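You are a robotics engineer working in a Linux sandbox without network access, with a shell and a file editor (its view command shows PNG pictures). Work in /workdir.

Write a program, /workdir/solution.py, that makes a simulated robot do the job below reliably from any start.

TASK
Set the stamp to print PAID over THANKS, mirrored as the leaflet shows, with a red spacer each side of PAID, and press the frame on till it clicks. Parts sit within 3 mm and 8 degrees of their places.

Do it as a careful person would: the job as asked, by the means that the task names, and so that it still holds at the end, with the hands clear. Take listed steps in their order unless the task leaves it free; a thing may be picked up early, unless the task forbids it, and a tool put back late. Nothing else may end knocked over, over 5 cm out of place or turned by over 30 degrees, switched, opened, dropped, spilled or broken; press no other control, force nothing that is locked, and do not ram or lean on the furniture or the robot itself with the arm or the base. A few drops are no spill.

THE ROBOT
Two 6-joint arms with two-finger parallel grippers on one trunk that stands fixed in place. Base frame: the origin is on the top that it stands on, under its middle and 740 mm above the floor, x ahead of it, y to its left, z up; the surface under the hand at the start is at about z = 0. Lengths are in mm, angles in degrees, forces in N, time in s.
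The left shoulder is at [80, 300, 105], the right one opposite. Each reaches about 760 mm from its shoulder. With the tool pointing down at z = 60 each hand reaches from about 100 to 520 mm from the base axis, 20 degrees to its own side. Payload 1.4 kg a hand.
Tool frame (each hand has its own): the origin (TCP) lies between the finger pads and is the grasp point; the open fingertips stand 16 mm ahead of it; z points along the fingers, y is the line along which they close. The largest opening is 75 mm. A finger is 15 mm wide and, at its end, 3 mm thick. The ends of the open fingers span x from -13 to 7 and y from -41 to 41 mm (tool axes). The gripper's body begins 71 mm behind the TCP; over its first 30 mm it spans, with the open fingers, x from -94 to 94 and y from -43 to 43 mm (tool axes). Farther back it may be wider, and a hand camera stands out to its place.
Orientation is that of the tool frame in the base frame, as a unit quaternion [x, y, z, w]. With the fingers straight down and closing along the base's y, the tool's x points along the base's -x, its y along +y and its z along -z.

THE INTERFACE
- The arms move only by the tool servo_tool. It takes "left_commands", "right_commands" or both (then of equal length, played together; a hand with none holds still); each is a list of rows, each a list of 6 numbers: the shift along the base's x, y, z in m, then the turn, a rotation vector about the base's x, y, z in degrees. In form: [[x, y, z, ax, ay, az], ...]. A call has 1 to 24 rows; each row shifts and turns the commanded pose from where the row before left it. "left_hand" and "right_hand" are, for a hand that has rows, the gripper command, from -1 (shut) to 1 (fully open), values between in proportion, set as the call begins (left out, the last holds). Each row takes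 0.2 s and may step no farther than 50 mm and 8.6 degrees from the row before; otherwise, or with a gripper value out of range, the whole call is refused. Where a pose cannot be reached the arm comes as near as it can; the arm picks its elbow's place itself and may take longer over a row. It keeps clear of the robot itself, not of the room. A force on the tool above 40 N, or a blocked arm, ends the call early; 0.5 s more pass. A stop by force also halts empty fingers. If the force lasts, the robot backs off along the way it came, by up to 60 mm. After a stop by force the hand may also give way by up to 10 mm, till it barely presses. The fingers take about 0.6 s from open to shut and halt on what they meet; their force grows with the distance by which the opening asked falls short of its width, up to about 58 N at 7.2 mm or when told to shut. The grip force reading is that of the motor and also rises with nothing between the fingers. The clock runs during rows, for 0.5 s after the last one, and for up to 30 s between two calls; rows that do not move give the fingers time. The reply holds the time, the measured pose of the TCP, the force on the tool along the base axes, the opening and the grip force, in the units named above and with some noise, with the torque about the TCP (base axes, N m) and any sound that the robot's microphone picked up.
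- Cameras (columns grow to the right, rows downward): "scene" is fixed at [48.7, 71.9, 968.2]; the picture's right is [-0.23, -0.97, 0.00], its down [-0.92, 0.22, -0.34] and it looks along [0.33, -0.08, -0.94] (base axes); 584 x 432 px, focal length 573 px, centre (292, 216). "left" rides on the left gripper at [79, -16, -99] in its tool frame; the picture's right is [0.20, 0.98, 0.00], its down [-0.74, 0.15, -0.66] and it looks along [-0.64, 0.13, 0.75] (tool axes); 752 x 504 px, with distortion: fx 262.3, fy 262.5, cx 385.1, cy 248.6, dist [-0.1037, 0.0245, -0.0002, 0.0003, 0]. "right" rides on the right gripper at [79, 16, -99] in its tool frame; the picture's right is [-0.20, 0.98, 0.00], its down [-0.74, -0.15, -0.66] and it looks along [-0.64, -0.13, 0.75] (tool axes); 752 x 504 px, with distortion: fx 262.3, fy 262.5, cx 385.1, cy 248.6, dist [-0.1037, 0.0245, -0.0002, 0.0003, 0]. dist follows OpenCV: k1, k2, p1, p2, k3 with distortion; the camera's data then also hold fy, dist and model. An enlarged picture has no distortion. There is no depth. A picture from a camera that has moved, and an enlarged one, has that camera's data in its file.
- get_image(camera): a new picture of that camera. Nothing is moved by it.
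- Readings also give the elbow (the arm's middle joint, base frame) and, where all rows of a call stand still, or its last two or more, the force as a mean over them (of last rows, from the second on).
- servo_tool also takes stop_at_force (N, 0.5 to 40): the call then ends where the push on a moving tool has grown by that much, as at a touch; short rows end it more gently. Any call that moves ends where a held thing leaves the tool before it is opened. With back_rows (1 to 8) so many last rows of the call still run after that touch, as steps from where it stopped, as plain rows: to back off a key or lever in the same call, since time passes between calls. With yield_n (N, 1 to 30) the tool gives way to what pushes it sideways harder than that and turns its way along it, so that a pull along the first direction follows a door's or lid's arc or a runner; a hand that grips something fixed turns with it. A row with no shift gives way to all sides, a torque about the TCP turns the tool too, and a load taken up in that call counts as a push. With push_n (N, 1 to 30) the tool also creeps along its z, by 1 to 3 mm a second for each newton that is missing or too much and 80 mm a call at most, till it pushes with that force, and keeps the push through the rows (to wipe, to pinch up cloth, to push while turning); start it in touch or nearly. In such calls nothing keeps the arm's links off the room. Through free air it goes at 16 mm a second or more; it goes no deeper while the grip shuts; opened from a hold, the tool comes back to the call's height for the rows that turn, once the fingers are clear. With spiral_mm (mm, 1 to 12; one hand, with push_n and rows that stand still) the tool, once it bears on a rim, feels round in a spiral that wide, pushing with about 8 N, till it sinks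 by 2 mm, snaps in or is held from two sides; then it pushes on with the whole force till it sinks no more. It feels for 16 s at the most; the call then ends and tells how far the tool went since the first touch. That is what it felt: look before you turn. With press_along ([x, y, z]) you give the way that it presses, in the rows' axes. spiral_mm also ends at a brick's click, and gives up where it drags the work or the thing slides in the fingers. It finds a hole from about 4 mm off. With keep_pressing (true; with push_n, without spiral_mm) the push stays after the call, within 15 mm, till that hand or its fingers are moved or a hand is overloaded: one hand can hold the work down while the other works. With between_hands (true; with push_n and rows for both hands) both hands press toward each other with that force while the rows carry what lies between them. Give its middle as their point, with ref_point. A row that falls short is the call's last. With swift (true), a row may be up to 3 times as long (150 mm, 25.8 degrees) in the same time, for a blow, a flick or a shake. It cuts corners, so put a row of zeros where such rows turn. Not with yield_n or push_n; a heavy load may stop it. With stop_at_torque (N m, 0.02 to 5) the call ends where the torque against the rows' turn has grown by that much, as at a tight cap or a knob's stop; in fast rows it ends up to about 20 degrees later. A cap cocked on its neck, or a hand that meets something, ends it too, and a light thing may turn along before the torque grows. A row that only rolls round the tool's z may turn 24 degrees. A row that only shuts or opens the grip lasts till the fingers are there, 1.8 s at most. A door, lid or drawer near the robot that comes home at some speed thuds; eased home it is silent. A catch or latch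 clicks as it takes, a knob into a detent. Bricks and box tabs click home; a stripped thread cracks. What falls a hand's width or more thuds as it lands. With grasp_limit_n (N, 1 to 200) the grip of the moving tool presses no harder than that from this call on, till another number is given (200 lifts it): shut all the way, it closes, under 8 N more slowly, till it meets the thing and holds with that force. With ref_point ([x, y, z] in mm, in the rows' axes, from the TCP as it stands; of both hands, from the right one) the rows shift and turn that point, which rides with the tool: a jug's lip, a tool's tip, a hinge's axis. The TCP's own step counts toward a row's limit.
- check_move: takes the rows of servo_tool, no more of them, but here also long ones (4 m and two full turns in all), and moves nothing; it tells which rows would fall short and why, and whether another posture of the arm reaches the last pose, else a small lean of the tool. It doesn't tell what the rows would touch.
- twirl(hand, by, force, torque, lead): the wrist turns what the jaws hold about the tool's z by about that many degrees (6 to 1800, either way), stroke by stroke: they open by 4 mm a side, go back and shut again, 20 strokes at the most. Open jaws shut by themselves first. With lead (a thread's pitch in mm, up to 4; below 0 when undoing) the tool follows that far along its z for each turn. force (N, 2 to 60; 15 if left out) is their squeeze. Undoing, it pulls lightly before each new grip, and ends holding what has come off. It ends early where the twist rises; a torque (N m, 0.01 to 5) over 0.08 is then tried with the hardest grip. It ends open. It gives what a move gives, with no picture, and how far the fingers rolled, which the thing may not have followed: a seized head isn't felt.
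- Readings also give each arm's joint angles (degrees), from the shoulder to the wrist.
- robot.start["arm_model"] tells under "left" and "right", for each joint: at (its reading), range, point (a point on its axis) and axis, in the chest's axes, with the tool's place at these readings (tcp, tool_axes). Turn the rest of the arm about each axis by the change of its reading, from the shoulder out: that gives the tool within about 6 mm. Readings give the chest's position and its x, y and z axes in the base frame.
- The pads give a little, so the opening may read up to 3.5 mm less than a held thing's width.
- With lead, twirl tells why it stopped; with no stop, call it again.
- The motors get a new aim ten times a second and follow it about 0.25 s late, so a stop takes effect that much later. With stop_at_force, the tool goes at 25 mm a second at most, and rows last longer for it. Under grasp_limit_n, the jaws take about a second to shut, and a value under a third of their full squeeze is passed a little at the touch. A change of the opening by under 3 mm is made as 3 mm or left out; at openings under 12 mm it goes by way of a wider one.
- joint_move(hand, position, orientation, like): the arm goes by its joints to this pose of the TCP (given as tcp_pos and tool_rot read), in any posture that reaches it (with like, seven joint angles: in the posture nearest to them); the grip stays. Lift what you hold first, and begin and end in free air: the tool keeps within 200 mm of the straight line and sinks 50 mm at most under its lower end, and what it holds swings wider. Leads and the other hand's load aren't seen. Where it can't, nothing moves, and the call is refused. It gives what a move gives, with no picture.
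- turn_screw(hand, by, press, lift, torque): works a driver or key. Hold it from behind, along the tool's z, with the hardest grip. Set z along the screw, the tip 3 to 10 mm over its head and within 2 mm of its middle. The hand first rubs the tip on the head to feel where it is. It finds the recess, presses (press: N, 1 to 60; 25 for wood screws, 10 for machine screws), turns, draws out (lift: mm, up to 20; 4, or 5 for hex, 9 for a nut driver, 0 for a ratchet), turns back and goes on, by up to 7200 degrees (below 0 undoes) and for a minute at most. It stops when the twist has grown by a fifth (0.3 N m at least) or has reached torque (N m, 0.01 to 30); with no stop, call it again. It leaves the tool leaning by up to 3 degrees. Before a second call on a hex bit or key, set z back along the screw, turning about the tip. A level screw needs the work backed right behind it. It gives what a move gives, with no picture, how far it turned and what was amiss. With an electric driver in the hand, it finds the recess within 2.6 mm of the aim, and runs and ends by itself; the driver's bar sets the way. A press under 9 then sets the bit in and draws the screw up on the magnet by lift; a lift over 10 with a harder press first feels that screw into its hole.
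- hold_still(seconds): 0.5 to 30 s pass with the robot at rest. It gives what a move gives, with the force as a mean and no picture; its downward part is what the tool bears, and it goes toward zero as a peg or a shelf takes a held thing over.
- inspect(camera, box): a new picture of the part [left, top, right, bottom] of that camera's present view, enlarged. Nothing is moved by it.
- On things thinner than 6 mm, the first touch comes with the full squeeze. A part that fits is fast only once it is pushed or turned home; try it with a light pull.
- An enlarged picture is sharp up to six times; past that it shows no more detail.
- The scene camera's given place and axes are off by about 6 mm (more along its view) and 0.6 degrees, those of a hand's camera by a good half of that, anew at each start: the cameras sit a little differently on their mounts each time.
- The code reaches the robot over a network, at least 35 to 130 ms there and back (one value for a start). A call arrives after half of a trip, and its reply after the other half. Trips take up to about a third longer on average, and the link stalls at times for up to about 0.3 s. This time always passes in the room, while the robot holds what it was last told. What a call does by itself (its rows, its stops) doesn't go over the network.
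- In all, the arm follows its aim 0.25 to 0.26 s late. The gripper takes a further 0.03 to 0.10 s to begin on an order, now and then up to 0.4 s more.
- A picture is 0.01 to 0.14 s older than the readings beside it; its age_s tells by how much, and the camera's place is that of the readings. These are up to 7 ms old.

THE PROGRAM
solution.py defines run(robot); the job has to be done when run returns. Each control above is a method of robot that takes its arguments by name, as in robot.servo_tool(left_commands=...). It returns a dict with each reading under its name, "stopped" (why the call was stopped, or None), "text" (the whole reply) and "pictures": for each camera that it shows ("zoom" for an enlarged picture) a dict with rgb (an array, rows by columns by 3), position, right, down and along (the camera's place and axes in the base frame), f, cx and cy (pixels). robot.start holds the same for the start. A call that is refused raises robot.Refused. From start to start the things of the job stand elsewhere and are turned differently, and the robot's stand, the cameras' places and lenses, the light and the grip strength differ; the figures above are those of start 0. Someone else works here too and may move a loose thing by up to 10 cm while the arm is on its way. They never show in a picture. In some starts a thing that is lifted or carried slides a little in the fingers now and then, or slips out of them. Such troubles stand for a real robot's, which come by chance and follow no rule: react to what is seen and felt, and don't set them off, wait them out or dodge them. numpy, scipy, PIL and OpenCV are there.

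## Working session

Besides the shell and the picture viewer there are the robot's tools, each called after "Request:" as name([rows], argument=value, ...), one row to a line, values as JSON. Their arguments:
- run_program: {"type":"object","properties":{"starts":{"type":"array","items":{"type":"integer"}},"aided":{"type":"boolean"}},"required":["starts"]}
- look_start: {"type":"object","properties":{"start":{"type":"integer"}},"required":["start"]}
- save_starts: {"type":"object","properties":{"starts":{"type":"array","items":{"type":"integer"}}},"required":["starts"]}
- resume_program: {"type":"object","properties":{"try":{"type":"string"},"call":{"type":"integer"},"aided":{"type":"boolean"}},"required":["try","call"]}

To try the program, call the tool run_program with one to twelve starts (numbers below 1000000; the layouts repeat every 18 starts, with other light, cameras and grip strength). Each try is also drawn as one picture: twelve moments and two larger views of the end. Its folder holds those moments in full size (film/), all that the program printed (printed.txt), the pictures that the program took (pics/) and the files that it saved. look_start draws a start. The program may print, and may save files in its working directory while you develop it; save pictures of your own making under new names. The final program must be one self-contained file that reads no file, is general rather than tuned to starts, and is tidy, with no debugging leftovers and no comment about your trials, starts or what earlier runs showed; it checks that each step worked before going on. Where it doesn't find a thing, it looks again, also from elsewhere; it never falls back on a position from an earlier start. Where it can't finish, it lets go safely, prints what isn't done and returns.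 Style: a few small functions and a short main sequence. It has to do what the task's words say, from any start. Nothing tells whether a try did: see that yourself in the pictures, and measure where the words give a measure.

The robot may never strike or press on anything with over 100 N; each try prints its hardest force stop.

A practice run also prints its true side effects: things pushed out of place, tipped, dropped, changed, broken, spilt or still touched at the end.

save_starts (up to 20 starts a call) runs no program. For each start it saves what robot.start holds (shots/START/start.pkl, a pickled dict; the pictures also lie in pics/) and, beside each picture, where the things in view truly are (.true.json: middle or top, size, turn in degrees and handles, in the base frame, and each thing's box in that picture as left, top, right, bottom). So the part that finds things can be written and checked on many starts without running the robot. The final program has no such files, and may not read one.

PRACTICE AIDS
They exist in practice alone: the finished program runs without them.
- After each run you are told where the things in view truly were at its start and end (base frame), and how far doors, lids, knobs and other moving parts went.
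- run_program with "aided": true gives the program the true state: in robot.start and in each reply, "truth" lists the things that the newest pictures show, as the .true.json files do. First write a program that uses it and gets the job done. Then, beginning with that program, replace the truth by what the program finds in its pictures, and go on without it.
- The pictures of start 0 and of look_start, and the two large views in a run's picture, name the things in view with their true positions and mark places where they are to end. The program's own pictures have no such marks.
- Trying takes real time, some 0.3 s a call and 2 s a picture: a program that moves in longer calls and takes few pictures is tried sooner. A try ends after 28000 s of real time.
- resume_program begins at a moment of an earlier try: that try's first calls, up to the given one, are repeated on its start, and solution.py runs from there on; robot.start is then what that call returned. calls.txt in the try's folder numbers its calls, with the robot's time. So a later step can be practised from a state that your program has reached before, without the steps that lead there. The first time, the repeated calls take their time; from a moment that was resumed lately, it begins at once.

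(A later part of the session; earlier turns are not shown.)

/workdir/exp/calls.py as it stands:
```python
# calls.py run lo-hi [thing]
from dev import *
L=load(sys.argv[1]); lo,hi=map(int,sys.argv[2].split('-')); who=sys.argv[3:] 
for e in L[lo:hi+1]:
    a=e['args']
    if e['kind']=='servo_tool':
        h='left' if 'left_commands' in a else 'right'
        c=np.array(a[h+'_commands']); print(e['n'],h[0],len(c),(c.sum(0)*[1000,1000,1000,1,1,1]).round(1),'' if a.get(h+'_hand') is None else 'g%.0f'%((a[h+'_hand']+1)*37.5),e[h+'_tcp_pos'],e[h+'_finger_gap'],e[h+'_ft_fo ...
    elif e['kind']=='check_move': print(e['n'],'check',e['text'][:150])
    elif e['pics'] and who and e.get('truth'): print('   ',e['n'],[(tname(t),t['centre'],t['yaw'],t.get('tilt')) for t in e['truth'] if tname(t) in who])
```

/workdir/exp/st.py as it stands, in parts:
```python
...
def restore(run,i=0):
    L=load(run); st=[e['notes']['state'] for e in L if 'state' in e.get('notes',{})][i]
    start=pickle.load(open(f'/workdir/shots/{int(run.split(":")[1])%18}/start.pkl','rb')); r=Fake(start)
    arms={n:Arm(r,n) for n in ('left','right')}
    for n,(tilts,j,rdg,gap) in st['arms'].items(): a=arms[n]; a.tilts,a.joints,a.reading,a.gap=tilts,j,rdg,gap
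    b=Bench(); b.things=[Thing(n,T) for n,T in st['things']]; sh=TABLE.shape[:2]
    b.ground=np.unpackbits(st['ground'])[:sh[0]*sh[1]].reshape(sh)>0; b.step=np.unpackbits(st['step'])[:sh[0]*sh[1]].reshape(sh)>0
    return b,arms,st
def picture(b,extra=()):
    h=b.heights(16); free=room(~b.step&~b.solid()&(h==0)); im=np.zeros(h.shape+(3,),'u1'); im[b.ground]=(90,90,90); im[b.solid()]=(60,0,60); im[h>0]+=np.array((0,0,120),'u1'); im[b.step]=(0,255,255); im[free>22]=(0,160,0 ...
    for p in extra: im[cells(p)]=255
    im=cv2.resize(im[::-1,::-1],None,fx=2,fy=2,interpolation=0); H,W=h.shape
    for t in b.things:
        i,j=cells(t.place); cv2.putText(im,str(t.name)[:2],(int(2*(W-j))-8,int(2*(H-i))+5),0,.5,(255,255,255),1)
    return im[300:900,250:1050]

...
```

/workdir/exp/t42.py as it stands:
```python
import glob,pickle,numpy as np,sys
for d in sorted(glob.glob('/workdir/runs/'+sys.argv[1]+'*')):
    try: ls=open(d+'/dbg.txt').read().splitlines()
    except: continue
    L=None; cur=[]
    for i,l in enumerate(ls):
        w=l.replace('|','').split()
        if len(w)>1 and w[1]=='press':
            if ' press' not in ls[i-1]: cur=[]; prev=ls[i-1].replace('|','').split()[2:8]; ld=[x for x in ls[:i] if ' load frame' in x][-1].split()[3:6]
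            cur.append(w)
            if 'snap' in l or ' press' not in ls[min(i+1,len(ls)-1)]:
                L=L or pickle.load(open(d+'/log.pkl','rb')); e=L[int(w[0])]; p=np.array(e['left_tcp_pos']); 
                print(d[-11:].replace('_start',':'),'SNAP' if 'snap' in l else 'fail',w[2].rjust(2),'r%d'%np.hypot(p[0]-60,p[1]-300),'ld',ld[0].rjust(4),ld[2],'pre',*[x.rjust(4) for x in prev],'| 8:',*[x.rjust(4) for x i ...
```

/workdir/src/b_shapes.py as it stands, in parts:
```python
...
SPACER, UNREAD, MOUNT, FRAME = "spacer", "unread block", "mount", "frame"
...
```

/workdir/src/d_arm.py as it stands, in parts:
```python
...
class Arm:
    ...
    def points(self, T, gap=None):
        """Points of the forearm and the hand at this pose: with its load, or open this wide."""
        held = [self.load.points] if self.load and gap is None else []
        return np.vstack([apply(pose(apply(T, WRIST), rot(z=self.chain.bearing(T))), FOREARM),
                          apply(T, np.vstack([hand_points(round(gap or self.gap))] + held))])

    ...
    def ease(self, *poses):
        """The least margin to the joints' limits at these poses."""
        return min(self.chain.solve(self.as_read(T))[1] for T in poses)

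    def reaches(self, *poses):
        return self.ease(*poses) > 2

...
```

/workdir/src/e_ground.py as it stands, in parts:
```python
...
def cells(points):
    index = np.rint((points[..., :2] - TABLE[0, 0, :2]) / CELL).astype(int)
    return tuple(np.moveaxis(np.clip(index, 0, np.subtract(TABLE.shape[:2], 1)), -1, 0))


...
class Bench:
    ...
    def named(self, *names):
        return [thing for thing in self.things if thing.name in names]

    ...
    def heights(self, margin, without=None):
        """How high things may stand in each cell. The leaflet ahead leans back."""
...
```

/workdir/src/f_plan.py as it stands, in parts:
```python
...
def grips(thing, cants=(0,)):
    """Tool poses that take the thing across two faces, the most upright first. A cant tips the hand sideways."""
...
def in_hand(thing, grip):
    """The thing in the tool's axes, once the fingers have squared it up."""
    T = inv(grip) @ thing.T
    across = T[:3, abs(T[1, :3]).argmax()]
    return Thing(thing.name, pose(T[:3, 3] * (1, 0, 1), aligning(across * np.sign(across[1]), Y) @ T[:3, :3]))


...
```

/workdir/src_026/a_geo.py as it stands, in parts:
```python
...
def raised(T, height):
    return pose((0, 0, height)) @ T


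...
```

```bash
cd /workdir/exp; sed -i "s/ld=\[x for x in ls\[:i\] if ' load frame' in x\]\[-1\]/ld=(['0 0 0 0 0 0']+[x for x in ls[:i] if ' load frame' in x])[-1]/" t42.py; python t42.py '02[4-8]'
```

```text
024:18 SNAP 16 r355 ld  3.5 12.6 pre -0.4  0.3  2.9  0.1 -0.9  0.0 | 8:  1.0  0.5 -0.4  0.1 -1.5  0.0 | end  1.2  1.0 -1.8  0.3 -2.3 13.9
024:24 SNAP 16 r227 ld  3.8 12.2 pre  0.6  0.3  4.5  0.0 -1.5 -0.0 | 8:  1.8  0.8 -0.1  0.1 -1.7 -0.0 | end  2.2  1.4 -1.1  0.6 -1.6 16.1
024:28 SNAP  8 r302 ld  3.5 13.7 pre -0.8 -0.3  2.9  0.8 -2.1  0.0 | 8: -0.1  0.1 -1.3  0.5 -2.3  0.1 | end -0.1  0.1 -1.3  0.5 -2.3 7.5
024:29 SNAP 16 r276 ld  3.3 13.3 pre  1.0  0.2  4.1 -0.1 -1.3 -0.2 | 8:  0.7 -0.4 -0.6 -0.1 -1.4 -0.1 | end  1.3 -0.2 -2.0  0.1 -1.7 15.5
024:31 fail 30 r313 ld  3.6 12.0 pre  0.3  0.4  5.0 -0.6 -0.2 -0.1 | 8:  0.8  0.3 -0.1 -0.8 -0.4 -0.1 | end -1.3  1.2 -4.3 -1.3 -1.4 29.1
024:31 SNAP 16 r315 ld  3.6 11.8 pre -0.2 -0.0  4.4 -0.3 -0.5  0.1 | 8: -0.6  0.3  1.4 -0.4 -0.5  0.2 | end -0.9  0.6 -0.2 -0.6 -1.0 15.9
024:33 SNAP 16 r327 ld  3.1 12.9 pre -0.3  0.1  4.2 -0.8 -0.2 -0.1 | 8: -0.1  0.1  1.0 -0.7 -0.5  0.0 | end  0.2  0.2 -0.6 -0.6 -0.8 13.9
024:38 SNAP 16 r321 ld  3.1 12.4 pre  0.2  0.4  0.7  0.5 -0.8 -0.0 | 8: -1.8  0.7 -0.2  0.6 -0.6 -0.0 | end -1.7  0.3 -1.4  0.9 -0.6 15.4
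024:45 SNAP  8 r248 ld  4.1 13.3 pre  0.8 -0.4  3.6 -1.0 -0.3 -0.4 | 8: -0.5 -0.2  1.1 -1.1 -0.2 -0.5 | end -0.5 -0.2  1.1 -1.1 -0.2 6.6
025:48 SNAP 16 r228 ld  2.2 12.3 pre  0.3  0.4  3.0  0.2 -0.4  0.1 | 8:  1.4  0.3  0.2  0.2 -0.5  0.0 | end  1.3 -0.2 -1.4  0.5 -0.5 15.9
025:51 SNAP 16 r326 ld  2.5 12.1 pre  0.5 -0.2  4.4 -0.7 -0.2 -0.5 | 8:  1.1 -0.9  1.6 -0.7 -0.5 -0.5 | end  1.4 -0.1 -0.4 -0.5 -0.8 13.7
025:52 SNAP  8 r340 ld  4.2 12.1 pre -1.2 -0.3  4.0  0.3  0.6 -0.0 | 8: -0.9 -0.6 -0.9  0.1  0.3 -0.1 | end -0.9 -0.6 -0.9  0.1  0.3 9.9
025:53 SNAP  8 r385 ld  2.5 13.3 pre  1.9  0.5  3.6  0.3 -1.1  0.1 | 8:  2.8  1.4 -2.2  0.1 -1.6  0.0 | end  2.8  1.4 -2.2  0.1 -1.6 5.6
025:54 SNAP 16 r356 ld  3.7 12.8 pre  0.8 -0.4  3.3 -0.4 -0.6 -0.1 | 8:  0.4 -0.5  1.0 -0.4 -1.0 -0.1 | end  0.8  0.1 -0.9 -0.1 -1.9 16.6
025:56 SNAP 16 r320 ld  2.7 12.0 pre -0.1 -0.4  4.0 -0.0 -0.2 -0.4 | 8: -0.5 -0.3  0.3  0.3 -0.3 -0.4 | end  0.3 -0.5 -1.3  0.7 -0.5 14.4
025:57 SNAP  8 r382 ld  1.8 13.3 pre  1.8  0.1  2.7  0.5 -1.4  0.4 | 8:  3.4  0.8 -1.7  0.5 -2.0  0.4 | end  3.4  0.8 -1.7  0.5 -2.0 6.7
025:58 SNAP 16 r310 ld  4.1 12.2 pre  0.6  0.6  4.2  0.6 -0.9 -0.0 | 8:  1.1  1.3 -0.0  0.7 -0.8  0.0 | end  1.4  0.9 -1.9  1.2 -0.8 14.9
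025:59 SNAP 16 r160 ld  5.2 14.4 pre -0.2  0.3  4.4 -0.9 -1.5  0.1 | 8:  1.1 -0.1 -0.2 -0.8 -1.6  0.2 | end  2.2  0.0 -1.9 -0.4 -1.9 17.3
025:63 SNAP 16 r247 ld  2.3 13.4 pre  0.0 -0.0  5.1 -0.2 -0.2 -0.2 | 8: -0.8 -0.4  1.2 -0.5 -0.1 -0.3 | end -0.6 -0.4 -0.3 -0.6 -0.2 16.7
026:55 SNAP 16 r335 ld  2.1 12.2 pre -0.4  0.2  5.9 -0.1  0.4  0.1 | 8: -0.9  0.2 -0.3  0.6  0.2  0.2 | end -1.0 -0.4 -1.7  1.1  0.1 15.1
026:60 SNAP 16 r226 ld  2.3 12.2 pre  0.2 -0.1  4.2 -0.1 -0.4 -0.1 | 8:  0.1 -0.5  0.3  0.2 -0.5 -0.1 | end  0.6 -0.4 -1.3  0.8 -0.7 16.0
026:62 SNAP  8 r316 ld  3.4 12.0 pre -0.3 -0.2  5.6  0.3 -1.1 -0.2 | 8:  1.2 -1.4 -0.3  0.5 -1.5 -0.4 | end  1.2 -1.4 -0.3  0.5 -1.5 5.1
026:64 SNAP 16 r302 ld  3.5 12.7 pre -0.0 -0.1  4.0 -0.2 -0.2  0.1 | 8:  0.5  0.3  0.2 -0.6 -0.2  0.1 | end  0.7  0.7 -1.0 -0.6 -0.3 15.2
026:65 SNAP 16 r275 ld  2.7 12.1 pre -0.3 -0.2  3.5 -0.3 -0.6 -0.2 | 8:  1.3 -0.4 -0.1 -0.2 -0.7 -0.2 | end  1.0  0.2 -1.5  0.0 -1.6 17.2
026:67 fail 30 r312 ld  2.3 12.9 pre -0.1  0.5  5.5 -0.7 -0.3  0.2 | 8:  1.3 -0.1  0.3 -0.9 -0.6  0.2 | end -0.2  0.9 -4.2 -1.4 -1.7 28.8
026:67 SNAP 16 r314 ld  2.4 12.4 pre -0.8  0.3  5.0  0.1  0.1  0.2 | 8:  0.7 -0.2 -0.2 -0.1 -0.4  0.3 | end  0.8  0.2 -1.6 -0.2 -0.8 13.9
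026:74 SNAP 16 r320 ld  3.1 12.6 pre  0.7 -0.0  2.2  1.1 -1.0 -0.2 | 8:  1.2  1.0 -0.3  1.2 -1.1 -0.2 | end  1.7  0.8 -1.8  1.4 -1.1 15.3
026:75 SNAP 16 r381 ld  1.7 13.3 pre  0.7  0.5  2.5 -0.1 -0.7 -0.0 | 8:  1.6  0.2 -0.2 -0.6 -1.7  0.1 | end  2.0  0.9 -1.2 -0.6 -2.3 14.4
026:76 SNAP  8 r310 ld  3.8 12.5 pre  0.6 -0.1  5.1  0.6 -1.1 -0.3 | 8:  1.0 -0.3 -1.3  0.8 -1.3 -0.2 | end  1.0 -0.3 -1.3  0.8 -1.3 5.4
026:79 SNAP 16 r312 ld  2.3 11.9 pre -0.7 -0.1  5.3 -0.3 -0.5 -0.2 | 8:  0.9  0.9 -0.3  0.1 -1.0 -0.1 | end  1.4  0.7 -1.4  0.9 -1.4 14.1
027:68 SNAP 16 r205 ld  5.5 15.2 pre  1.2  0.5  3.0  1.9 -0.4  0.1 | 8:  2.1  0.4 -1.4  1.7 -1.0  0.0 | end  1.9  0.2 -2.6  1.7 -1.0 16.8
028:81 SNAP 16 r247 ld  3.4 14.1 pre  0.2 -0.2  5.1 -0.0 -0.1  0.3 | 8:  0.8 -0.0  0.5 -0.0 -0.0  0.3 | end  0.4  0.4 -0.7 -0.2 -0.1 16.1
028:84 SNAP 16 r229 ld  2.5 11.9 pre -1.0  0.4  5.6 -1.0  0.0  0.2 | 8:  0.1  0.9  1.1 -0.8 -0.2  0.3 | end  0.2  1.0 -0.1 -0.1 -0.3 16.0
028:85 SNAP 16 r315 ld  3.2 12.7 pre  0.8  0.4  1.3  0.1 -1.6  0.2 | 8:  0.8  0.4 -1.6  0.1 -1.8  0.3 | end  1.2  0.8 -3.2  0.0 -2.5 14.2
028:86 SNAP 16 r205 ld  3.6 13.6 pre  0.6  0.7  5.5  0.1 -0.2  0.2 | 8:  2.6  1.0 -1.3  0.1 -1.0  0.3 | end  2.5  0.9 -2.3  0.3 -1.0 17.0
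028:87 fail 30 r326 ld  3.2 12.7 pre  0.4  0.0  2.2 -0.5 -0.8  0.2 | 8:  1.3  0.7 -0.6 -0.4 -1.3  0.3 | end -0.3  0.7 -4.5 -0.5 -2.7 29.3
028:87 fail 30 r325 ld  3.2 12.3 pre  1.0 -0.2  4.9  1.4 -1.4  0.2 | 8:  1.3 -0.5 -0.3  1.3 -1.8  0.2 | end -0.3  0.1 -4.2  1.4 -3.0 29.2
028:87 SNAP 16 r327 ld  2.6 13.8 pre  1.3  0.4  1.6 -0.5 -1.5  0.1 | 8:  1.5  0.3 -0.7 -0.3 -1.6  0.0 | end  1.7  0.2 -1.9 -0.4 -2.4 13.1
028:88 fail 30 r338 ld  3.9 12.2 pre  0.1  0.5  2.9 -0.5  0.2  0.1 | 8:  0.0 -0.7  0.5 -0.9 -0.0  0.2 | end -1.1  1.3 -4.2 -2.3  0.5 29.2
028:88 SNAP 16 r340 ld  3.8 12.2 pre  0.4  0.2  2.0  1.0 -0.6  0.3 | 8: -0.0 -0.8 -0.5  0.7 -0.4  0.3 | end -0.4 -0.1 -1.7  0.5 -0.3 15.1
028:89 SNAP 16 r384 ld  3.2 13.9 pre  0.1 -0.2  2.6 -0.3 -0.3  0.2 | 8:  0.7 -0.1 -0.0 -0.8 -1.2  0.3 | end  1.3  0.2 -2.0 -1.1 -2.0 15.0
028:92 SNAP 16 r320 ld  2.6 11.9 pre -1.5 -0.3  5.0 -0.1 -0.2  0.0 | 8: -0.7  1.2 -0.3  0.7 -0.5  0.0 | end  1.1  0.9 -1.7  1.1 -0.6 15.8
028:93 fail 30 r381 ld  2.2 13.1 pre  1.0  0.7  4.9 -0.5 -0.9  0.4 | 8:  2.1 -0.2 -1.3 -0.8 -1.8  0.4 | end  1.9 -0.0 -5.1 -1.7 -3.8 28.7
028:93 fail 30 r381 ld  2.1 13.3 pre  1.2  0.5  3.7 -0.5 -1.5  0.2 | 8:  2.7 -0.2 -1.4 -0.6 -2.7  0.2 | end  2.6  0.3 -5.9 -1.3 -4.7 28.9
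028:93 SNAP 30 r381 ld  2.2 12.7 pre  2.3 -0.1  5.5 -1.3 -1.6 -0.2 | 8:  2.5 -0.3 -0.6 -1.5 -2.3 -0.2 | end  2.6 -0.3 -8.5 -2.3 -4.3 27.6
028:95 SNAP 16 r206 ld  4.7 12.1 pre  0.7  0.1  2.1 -0.1 -0.8 -0.1 | 8:  0.1  0.4 -0.1 -0.0 -1.0  0.0 | end  0.6  0.1 -1.2 -0.1 -1.1 16.3
028:97 SNAP 16 r314 ld  4.5 12.2 pre -1.5  0.4  3.2 -1.0  0.2  0.0 | 8: -0.6  0.6  0.9 -0.8 -0.2  0.2 | end -0.9  0.8 -0.5  0.5 -0.5 14.2
```

```bash
cd /workdir/exp; python calls.py 28:81 1058-1064 | cut -c1-150;  python calls.py 28:89 1432-1440 | cut -c1-150; cat > t43.py <<'E'
from st import *
b,arms,st=restore('28:90'); thing=b.things[st['thing']]; print(thing.T.round(2), b.named(MOUNT)[0].T.round(2))
h=b.heights(3,thing)
for an in ('right','left'):
  arm=arms[an]
  for cants in ((0,),(15,-15)):
    for g in grips(thing,cants):
        if arm.reaches(g,raised(g,38)):
            P=arm.points(raised(g,-thing.foot),round(in_hand(thing,g).width+12)); below=h[cells(P)]; d=np.where(below>0,P[:,2]-below,99); i=d.argmin()
            print(an,cants,g[:3,2].round(2),g[:3,1].round(2),'ease %.0f'%arm.ease(g,raised(g,38)),'head %.0f'%d[i],P[i].round(),below[i])
cv2.imwrite('/workdir/pics/m.png',picture(b))
E
python t43.py
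```

```text
1058 l 2 [-0.4 -0.5 -4.  -0.   0.1 -0. ]  [282.8, 190.3, 61.2] 56.8 [0.2, 0.4, 0.2]  
1060 l 12 [0. 0. 0. 0. 0. 0.]  [282.7, 190.7, 56.6] 56.8 [0.6, -0.5, 9.6]  
1061 l 12 [0. 0. 0. 0. 0. 0.]  [282.1, 190.6, 55.4] 56.8 [0.8, -0.2, 16.1]  ['heard: snap']
1062 l 5 [0. 0. 0. 0. 0. 0.] g66 [283.1, 190.4, 41.6] 65.8 [1.6, -0.1, 1.3]  
1063 l 3 [ 0.   0.  45.  -0.   0.1 -0. ]  [280.4, 190.9, 80.8] 65.8 [-1.0, 0.3, -1.9]  
1064 check every row is in reach
1432 l 2 [-0.5 -0.4 -4.  -0.   0.   0. ]  [346.7, 43.8, 60.4] 56.7 [0.2, -0.3, -0.4]  
1434 l 2 [ 0.1  0.1 -4.  -0.   0.   0. ]  [346.9, 43.9, 56.4] 56.7 [0.0, -0.7, -0.3]  
1436 l 12 [0. 0. 0. 0. 0. 0.]  [347.3, 44.0, 53.9] 56.7 [-0.2, 0.2, 6.9]  
1437 l 12 [0. 0. 0. 0. 0. 0.]  [347.6, 44.5, 51.9] 56.7 [-0.9, 0.0, 15.0]  ['heard: snap']
1438 l 5 [0. 0. 0. 0. 0. 0.] g66 [348.1, 43.5, 24.5] 65.8 [0.6, -0.8, 0.6]  
1439 l 3 [ 0.  0. 45. -0.  0.  0.]  [347.0, 46.2, 62.0] 65.8 [-2.9, 2.1, -0.9]  
1440 check every row is in reach
[[  0.    -0.99  -0.14 483.04]
 [ -0.    -0.14   0.99  -6.83]
 [ -1.    -0.    -0.    10.51]
 [  0.     0.     0.     1.  ]] [[  0.87   0.5   -0.   423.16]
 [ -0.5    0.87   0.    40.43]
 [  0.    -0.     1.    37.96]
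 [  0.     0.     0.     1.  ]]
right (0,) [ 0.  0. -1.] [0.99 0.14 0.  ] ease 6 head -34 [462.  -5.  20.] 53.0
right (0,) [-0.03  0.21 -0.98] [0.99 0.14 0.  ] ease 10 head -8 [456. -14.  45.] 53.0
right (0,) [-0.06  0.4  -0.91] [-0.99 -0.14  0.  ] ease 11 head -44 [464.  -3.   9.] 53.0
right (0,) [ 0.4   0.06 -0.91] [-0.14  0.99  0.  ] ease 29 head -41 [473.  14.  12.] 53.0
right (0,) [-0.06  0.4  -0.91] [0.99 0.14 0.  ] ease 13 head 6 [533. -82.  40.] 34.0
right (0,) [-0.08  0.58 -0.81] [-0.99 -0.14  0.  ] ease 24 head -37 [464.   2.  16.] 53.0
right (0,) [ 0.58  0.08 -0.81] [-0.14  0.99  0.  ] ease 50 head -42 [472.  14.  11.] 53.0
right (0,) [-0.08  0.58 -0.81] [0.99 0.14 0.  ] ease 15 head -7 [ 460. -100.   12.] 19.15817
right (15, -15) [ 0.26  0.04 -0.97] [-0.96 -0.14 -0.26] ease 19 head -51 [464.   4.   2.] 53.0
right (15, -15) [ 0.26  0.04 -0.97] [0.96 0.14 0.26] ease 5 head -44 [462.  -5.   9.] 53.0
right (15, -15) [ 0.22  0.24 -0.94] [-0.96 -0.14 -0.26] ease 33 head -48 [465.  -2.   5.] 53.0
right (15, -15) [ 0.17  0.28 -0.94] [-0.14  0.96  0.26] ease 17 head -25 [472.  12.  28.] 53.0
right (15, -15) [ 0.22  0.24 -0.94] [0.96 0.14 0.26] ease 9 head -41 [462.  -7.  12.] 53.0
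right (15, -15) [ 0.18  0.44 -0.88] [-0.96 -0.14 -0.26] ease 43 head -45 [464.  -3.   8.] 53.0
right (15, -15) [ 0.44 -0.18 -0.88] [-0.14  0.96 -0.26] ease 8 head -44 [472.  15.   9.] 53.0
right (15, -15) [ 0.37  0.29 -0.88] [-0.14  0.96  0.26] ease 42 head -33 [473.  12.  20.] 53.0
right (15, -15) [ 0.18  0.44 -0.88] [0.96 0.14 0.26] ease 13 head 3 [455. -98.  22.] 19.15817
right (15, -15) [ 0.12  0.61 -0.78] [-0.96 -0.14 -0.26] ease 51 head -39 [462.   1.  14.] 53.0
right (15, -15) [ 0.61 -0.12 -0.78] [-0.14  0.96 -0.26] ease 37 head -45 [472.  15.   8.] 53.0
right (15, -15) [ 0.55  0.29 -0.78] [-0.14  0.96  0.26] ease 60 head -33 [472.  12.  20.] 53.0
right (15, -15) [-0.29  0.55 -0.78] [ 0.96  0.14 -0.26] ease 7 head -19 [532. -76.  15.] 34.0
right (15, -15) [ 0.12  0.61 -0.78] [0.96 0.14 0.26] ease 15 head -13 [ 460. -100.    6.] 19.15817
left (0,) [ 0.06 -0.4  -0.91] [0.99 0.14 0.  ] ease 10 head -41 [464.  -2.  12.] 53.0
left (0,) [ 0.4   0.06 -0.91] [-0.14  0.99  0.  ] ease 12 head -41 [473.  14.  12.] 53.0
left (0,) [ 0.08 -0.58 -0.81] [0.99 0.14 0.  ] ease 32 head -42 [464.  -1.  11.] 53.0
left (0,) [ 0.58  0.08 -0.81] [-0.14  0.99  0.  ] ease 34 head -42 [472.  14.  11.] 53.0
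left (15, -15) [ 0.24 -0.22 -0.94] [-0.14  0.96 -0.26] ease 17 head -44 [474.  16.   9.] 53.0
left (15, -15) [ 0.28 -0.17 -0.94] [0.96 0.14 0.26] ease 18 head -43 [462.  -4.  10.] 53.0
left (15, -15) [ 0.44 -0.18 -0.88] [-0.14  0.96 -0.26] ease 38 head -44 [472.  15.   9.] 53.0
left (15, -15) [ 0.29 -0.37 -0.88] [0.96 0.14 0.26] ease 38 head -43 [462.  -2.  10.] 53.0
left (15, -15) [ 0.61 -0.12 -0.78] [-0.14  0.96 -0.26] ease 53 head -45 [472.  15.   8.] 53.0
left (15, -15) [ 0.29 -0.55 -0.78] [0.96 0.14 0.26] ease 52 head -44 [463.  -1.   9.] 53.0
left (15, -15) [ 0.55  0.29 -0.78] [-0.14  0.96  0.26] ease 3 head -33 [472.  12.  20.] 53.0
```

View /workdir/pics/m.png

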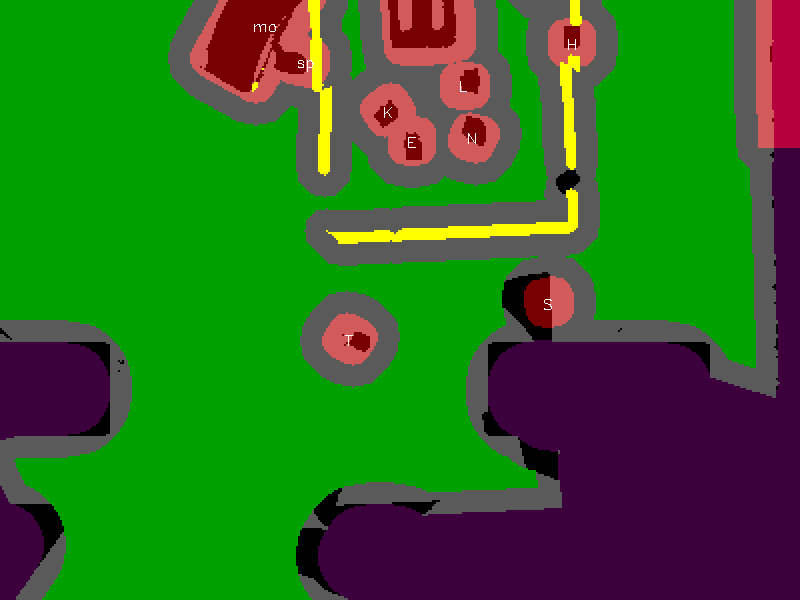

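```bash
cd /workdir; wc -l src/*.py; cat src/a_geo.py src/d_arm.py
```

```text
  102 src/a_geo.py
  122 src/b_shapes.py
  213 src/c_vision.py
  229 src/d_arm.py
  180 src/e_ground.py
  138 src/f_plan.py
  173 src/g_act.py
  195 src/h_stamp.py
  115 src/z_main.py
 1467 total
from contextlib import suppress
from copy import copy
from functools import lru_cache
from itertools import cycle, islice, product

import cv2
import numpy as np
from numpy.linalg import inv, norm
from scipy.spatial.transform import Rotation


class Setback(Exception):
    """A step did not work."""


class OutOfReach(Setback):
    """This arm cannot do the step."""


class Slip(Setback):
    """The held thing has left the fingers."""

    def __init__(self, thing):
        super().__init__(f"the {thing.name} is not in the fingers")
        self.thing = thing


# ---------------------------------------------------------------- geometry (mm, degrees)


def rot(x=0.0, y=0.0, z=0.0):
    """The rotation with this rotation vector."""
    return cv2.Rodrigues(np.radians([x, y, z], dtype=float))[0]


def rotvec(R):
    return Rotation.from_matrix(R[:3, :3]).as_rotvec(degrees=True)


def pose(p=(0, 0, 0), R=np.eye(3)):
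    T = np.eye(4)
    T[:3, :3], T[:3, 3] = R, p
    return T


def turn(x=0.0, y=0.0, z=0.0):
    return pose(R=rot(x, y, z))


def raised(T, height):
    return pose((0, 0, height)) @ T


def apply(T, points):
    return np.asarray(points, float) @ T[:3, :3].T + T[:3, 3]


def nudge(T, d):
    return T @ pose(d[:3], rot(*d[3:]))


def offset(A, B):
    """Shift and turn from pose A to pose B, in A's axes."""
    M = inv(A) @ B
    return np.r_[M[:3, 3], rotvec(M)]


def unit(v):
    return v / (norm(v, axis=-1, keepdims=True) + 1e-9)


def apart(a, b):
    return norm(a[:2] - b[:2])


def heading(v):
    return np.degrees(np.arctan2(v[1], v[0]))


def aligning(a, b):
    """The least rotation that takes direction a to direction b."""
    axis = np.cross(a, b)
    return rot(*unit(axis) * np.degrees(np.arctan2(norm(axis), np.dot(a, b))))


def box(x, y, z):
    """A box from its ranges, as rows of least and greatest corner."""
    return np.sort(np.array([x, y, z], float).T, axis=0)


def lattice_points(corners, pitch):
    """Points on a box's faces, at most this far apart."""
    points = np.array(list(product(*(np.linspace(a, b, int((b - a) / pitch) + 2) for a, b in corners.T))))
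    return points[(points[:, None] == corners).any((1, 2))]


def hidden(points, eye, boxes):
    """Which points one of the boxes hides from the eye."""
    ray = (eye - points + 1e-9)[:, None]
    a, b = ((boxes[:, 0] + .1) - points[:, None]) / ray, ((boxes[:, 1] - .1) - points[:, None]) / ray
    return (np.maximum(np.minimum(a, b).max(2), 0) < np.minimum(np.maximum(a, b).min(2), 1)).any(1)



# ---------------------------------------------------------------- the arms

DOWN = turn(y=180)
TIP = np.array([3.3, 0, 15.5])  # where a thing's middle line meets the fingers' ends
WRIST = (-44, 0, -165)
FOREARM = lattice_points(box((-150, 70), (-38, 38), (0, 100)), 20)  # from the wrist, x outward


@lru_cache(maxsize=None)
def hand_boxes(gap):
    """Slices of the fingers, the gripper's body and the camera."""
    fingers = [box((z - 22, 8), (s * gap / 2, s * (gap / 2 + np.interp(z, (-50, -14, 12), (25, 7.5, 4)))), (z - 4, z + 4))
               for z in range(12, -70, -8) for s in (-1, 1)]
    return np.array(fingers + [box((-94, 20), (-45, 45), (-170, -68)), box((60, 102), (-32, 32), (-125, -85))])


@lru_cache(maxsize=None)
def hand_points(gap):
    return np.vstack([lattice_points(corners, 9) for corners in hand_boxes(gap)])


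def row(A, B):
    return [*(B[:3, 3] - A[:3, 3]) / 1000, *rotvec(B[:3, :3] @ A[:3, :3].T)]


def rows(poses):
    return np.array([row(A, B) for A, B in zip(poses, poses[1:])])


class Chain:
    """An arm's joints."""

    def __init__(self, start, name):
        model, chest = start["arm_model"][name], pose(start["chest position"], np.transpose(start["chest axes"]))
        self.used = np.any(model["axis"], 1)
        self.axes = unit(np.array(model["axis"])[self.used] @ chest[:3, :3].T)
        self.points = apply(chest, model["point"])[self.used]
        self.home, self.limits = np.array(model["at"])[self.used], np.array(model["range"])[self.used]
        self.limits[2, 0] = 35  # a straighter elbow makes the hand unsteady
        self.tool = chest @ pose(model["tcp"], rot(*rotvec(np.transpose(model["tool_axes"]))))

    def forward(self, q):
        """The tool's pose and its Jacobian."""
        T, axes, points = np.eye(4), [], []
        for axis, point, angle in zip(self.axes, self.points, q - self.home):
            axes.append(T[:3, :3] @ axis)
            points.append(apply(T, point))
            R = rot(*axis * angle)
            T = T @ pose(point - R @ point, R)
        T = T @ self.tool
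        return T, np.c_[np.radians(np.cross(axes, T[:3, 3] - points)), axes].T

    def bearing(self, T):
        return heading(apply(T, WRIST) - self.points[0])

    def solve(self, T):
        """The joint angles for a pose and the least margin to their limits."""
        bearing, sense = self.bearing(T), self.axes[0, 2]
        q = np.array([sense * bearing, 15, 90, 70, 90, -sense * ((heading(T[:3, 1]) - bearing + 90) % 360 - 180)])
        for _ in range(15):
            reached, J = self.forward(q)
            error = np.multiply(row(reached, T), [1000, 1000, 1000, 1, 1, 1])
            if abs(error).max() < .02:
                return q, min((q - self.limits[:, 0]).min(), (self.limits[:, 1] - q).min())
            step = np.linalg.solve(J.T @ J + 1e-3 * np.eye(6), J.T @ error)
            q = q + step * min(1, 25 / abs(step).max())
        return q, -99


class Arm:
    """An arm with its gripper and camera. Its poses are the readings, levelled by what the camera has seen."""

    def __init__(self, robot, name):
        self.robot, self.name, self.chain = robot, name, Chain(robot.start, name)
        self.foot, self.inward = self.chain.points[0] * [1, 1, 0], -np.sign(self.chain.points[0, 1])
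        self.load, self.heard = None, ""  # load: what it holds, posed in the tool's axes
        self.missed = []  # poses that it was sent to in vain
        self.read(robot.start)
        self.before = self.reading  # where its last journey began
        self.given_camera = inv(self.reading) @ camera_pose(robot.start["pictures"][name])
        self.camera, self.tilts = self.given_camera, []  # tilts: (place, what the readings lack there)
        self.wide = View(robot.start["pictures"][name], self.camera)

    def read(self, reply):
        position, quaternion = reply[f"{self.name}_tcp_pos"], reply[f"{self.name}_tool_rot"]
        self.reading = pose(position, Rotation.from_quat(quaternion).as_matrix())
        self.joints = np.array(reply[f"{self.name}_joint angles"])[self.chain.used]
        self.gap, self.force = reply[f"{self.name}_finger_gap"], np.array(reply[f"{self.name}_ft_force"])
        self.heard += str(reply.get("heard", ""))
        if self.load and self.gap < self.load.width - 6:
            thing, self.load = self.carried(), None
            raise Slip(Thing(thing.name, raised(thing.T, -thing.foot)))
        return reply

    def levelling(self, T):
        swing = rot(z=self.chain.bearing(T))
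        _, tilt = min(self.tilts, key=lambda entry: apart(entry[0], T[:3, 3]), default=(None, np.eye(3)))
        return swing @ tilt @ swing.T

    def as_read(self, T):
        return pose(T[:3, 3], self.levelling(T).T @ T[:3, :3])

    @property
    def pose(self):
        return pose(self.reading[:3, 3], self.levelling(self.reading) @ self.reading[:3, :3])

    def level(self, thing):
        """Learn the hand's true tilt here from a thing that rests flat, and set its pose right."""
        if thing.leaning:
            return
        before, here, swing = self.pose, self.reading[:3, 3], rot(z=self.chain.bearing(self.reading))
        up = thing.T[:3, abs(thing.T[2, :3]).argmax()]
        step = rotvec(aligning(up * np.sign(up[2]), Z))
        tilt = swing.T @ rot(*unit(step) * min(norm(step), 3)) @ self.levelling(self.reading) @ swing
        self.tilts = [entry for entry in self.tilts if apart(entry[0], here) > 60] + [(here, tilt)]
        thing.T = self.pose @ inv(before) @ thing.T

    def misses(self, point):
        return sum(apart(T[:3, 3], point) < 40 for T in self.missed)

    def holds(self, name):
        return bool(self.load) and self.load.name == name

    def carried(self):
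        return Thing(self.load.name, self.pose @ self.load.T)

    def points(self, T, gap=None):
        """Points of the forearm and the hand at this pose: with its load, or open this wide."""
        held = [self.load.points] if self.load and gap is None else []
        return np.vstack([apply(pose(apply(T, WRIST), rot(z=self.chain.bearing(T))), FOREARM),
                          apply(T, np.vstack([hand_points(round(gap or self.gap))] + held))])

    def play(self, steps, gap=None, **options):
        if gap is not None:
            options[f"{self.name}_hand"] = float(np.clip(gap / 37.5 - 1, -1, 1))
        for i in range(0, len(steps), 24):
            options[f"{self.name}_commands"] = np.array(steps[i:i + 24], float).tolist()
            reply = self.read(self.robot.servo_tool(**options))
            if reply["stopped"]:
                break
        return reply

    def grip(self, gap, **options):
        return self.play([[0] * 6] * 5, gap, **options)

    def move(self, T, step=20, **options):
        """In a straight line."""
        whole = np.array(row(self.reading, self.as_read(T)))
        n = int(max(norm(whole[:3]) * 1000 / step, norm(whole[3:]) / 6)) + 1
        return self.play([whole / n] * n, **options)

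    def ease(self, *poses):
        """The least margin to the joints' limits at these poses."""
        return min(self.chain.solve(self.as_read(T))[1] for T in poses)

    def reaches(self, *poses):
        return self.ease(*poses) > 2

    def path(self, *poses):
        """Poses, a row apart, on the way by the joints from where the arm stands through these."""
        corners, way = [self.joints] + [self.chain.solve(self.as_read(T))[0] for T in poses], []
        for a, b in zip(corners, corners[1:]):
            for n in range(int(abs(b - a).max() / 6) + 1, 200):
                leg = [self.chain.forward(q)[0] for q in np.linspace(a, b, n + 1)]
                if (norm(rows(leg).reshape(n, 2, 3), axis=2) < (.035, 8)).all():
                    break
            way += leg[bool(way):]
        return way

    def objection(self, *poses):
        """What the robot has against going through these poses, if anything."""
        way = self.path(*poses)
        way = [way[i] for i in np.unique(np.linspace(0, len(way) - 1, 25).round().astype(int))]
        return self.robot.check_move(**{f"{self.name}_commands": rows(way).tolist()})["text"].partition("fall short")[2]

    def polar(self, radius, bearing, height, lean=0, roll=0):
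        """A pose about the arm's foot. The bearing counts toward the other arm, the lean is outward."""
        return (pose(self.foot) @ turn(z=bearing * self.inward) @ pose((radius, 0, height)) @ turn(y=-lean)
                @ turn(z=roll) @ DOWN)

    def hubs(self, T):
        """Poses from which to travel: high over this one, and drawn in toward the arm's foot."""
        radius, bearing = self.place_of(T[:3, 3])
        roll = (heading(T[:3, 1]) - heading(T[:3, 3] - self.foot) + 90) % 360 - 180
        return self.polar(np.clip(radius, 150, 290), bearing, 135, 0, np.clip(roll, -90, 90)), self.polar(165, bearing, 125, 18)

    def place_of(self, point):
        """The radius and bearing of a point."""
        return norm((point - self.foot)[:2]), heading(point - self.foot) * self.inward

    def look(self, point=None, radius=0, hiding=False):
        """The whole picture, or an enlarged one that shows this far around a point."""
        if point is None:
            picture = self.robot.get_image(camera=self.name)["pictures"][self.name]
        else:
            point = apply(inv(self.pose), point)
            half = np.clip(radius * self.wide.scale(point), 42, 250) * np.array([1.49, 1])
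            middle = np.clip(self.wide.pixels(point), half, self.wide.size - half)
            corners = np.r_[middle - half, middle + half].round().astype(int).tolist()
            picture = self.robot.inspect(camera=self.name, box=corners)["pictures"]["zoom"]
        self.reading = camera_pose(picture) @ inv(self.given_camera)
        return self.view(picture, hiding)

    def view(self, picture, hiding=False):
        screens = [(self.pose, hand_boxes(round(self.gap + 2 * bool(self.load)))[:-1])]
        if self.load and hiding:
            screens.append((self.pose @ self.load.T, self.load.shape.boxes))
        return View(picture, self.pose @ self.camera, screens)

    def calibrate(self, views):
        """Place the camera by the fingertips, which are dark in all of these like views."""
        view = View(views[0].picture, self.given_camera)
        light, ticks, sides, wanted = np.exp(np.max([v.image[..., 0] for v in views], 0)), np.arange(-12, 12, .1), [], []
        for side in (-1, 1):
            tip = np.array([6.5, side * (self.gap / 2 + 1.6), 15])
            uv = view.pixels(tip) + np.stack(np.meshgrid(ticks, ticks), -1) * view.scale(tip)
            shade = view.sample(uv, light)
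            dark = (shade < (np.percentile(shade, 3) + np.median(shade)) / 2).astype("u1")
            narrow = cv2.morphologyEx(dark, cv2.MORPH_TOPHAT, np.ones((1, 101), "u1"))
            _, labels, stats, _ = cv2.connectedComponentsWithStats(narrow)
            finger = 1 + stats[1:, cv2.CC_STAT_AREA].argmax()
            end = slice(stats[finger, cv2.CC_STAT_TOP], stats[finger, cv2.CC_STAT_TOP] + 12)
            ray = view.rays(uv[end][labels[end] == finger].mean(0))
            sides.append(np.eye(3) - np.outer(ray, ray))
            wanted.append(sides[-1] @ tip)
        self.camera = pose(np.linalg.solve(sum(sides), sum(wanted)), self.given_camera[:3, :3])
        self.wide = View(self.wide.picture, self.camera)
```

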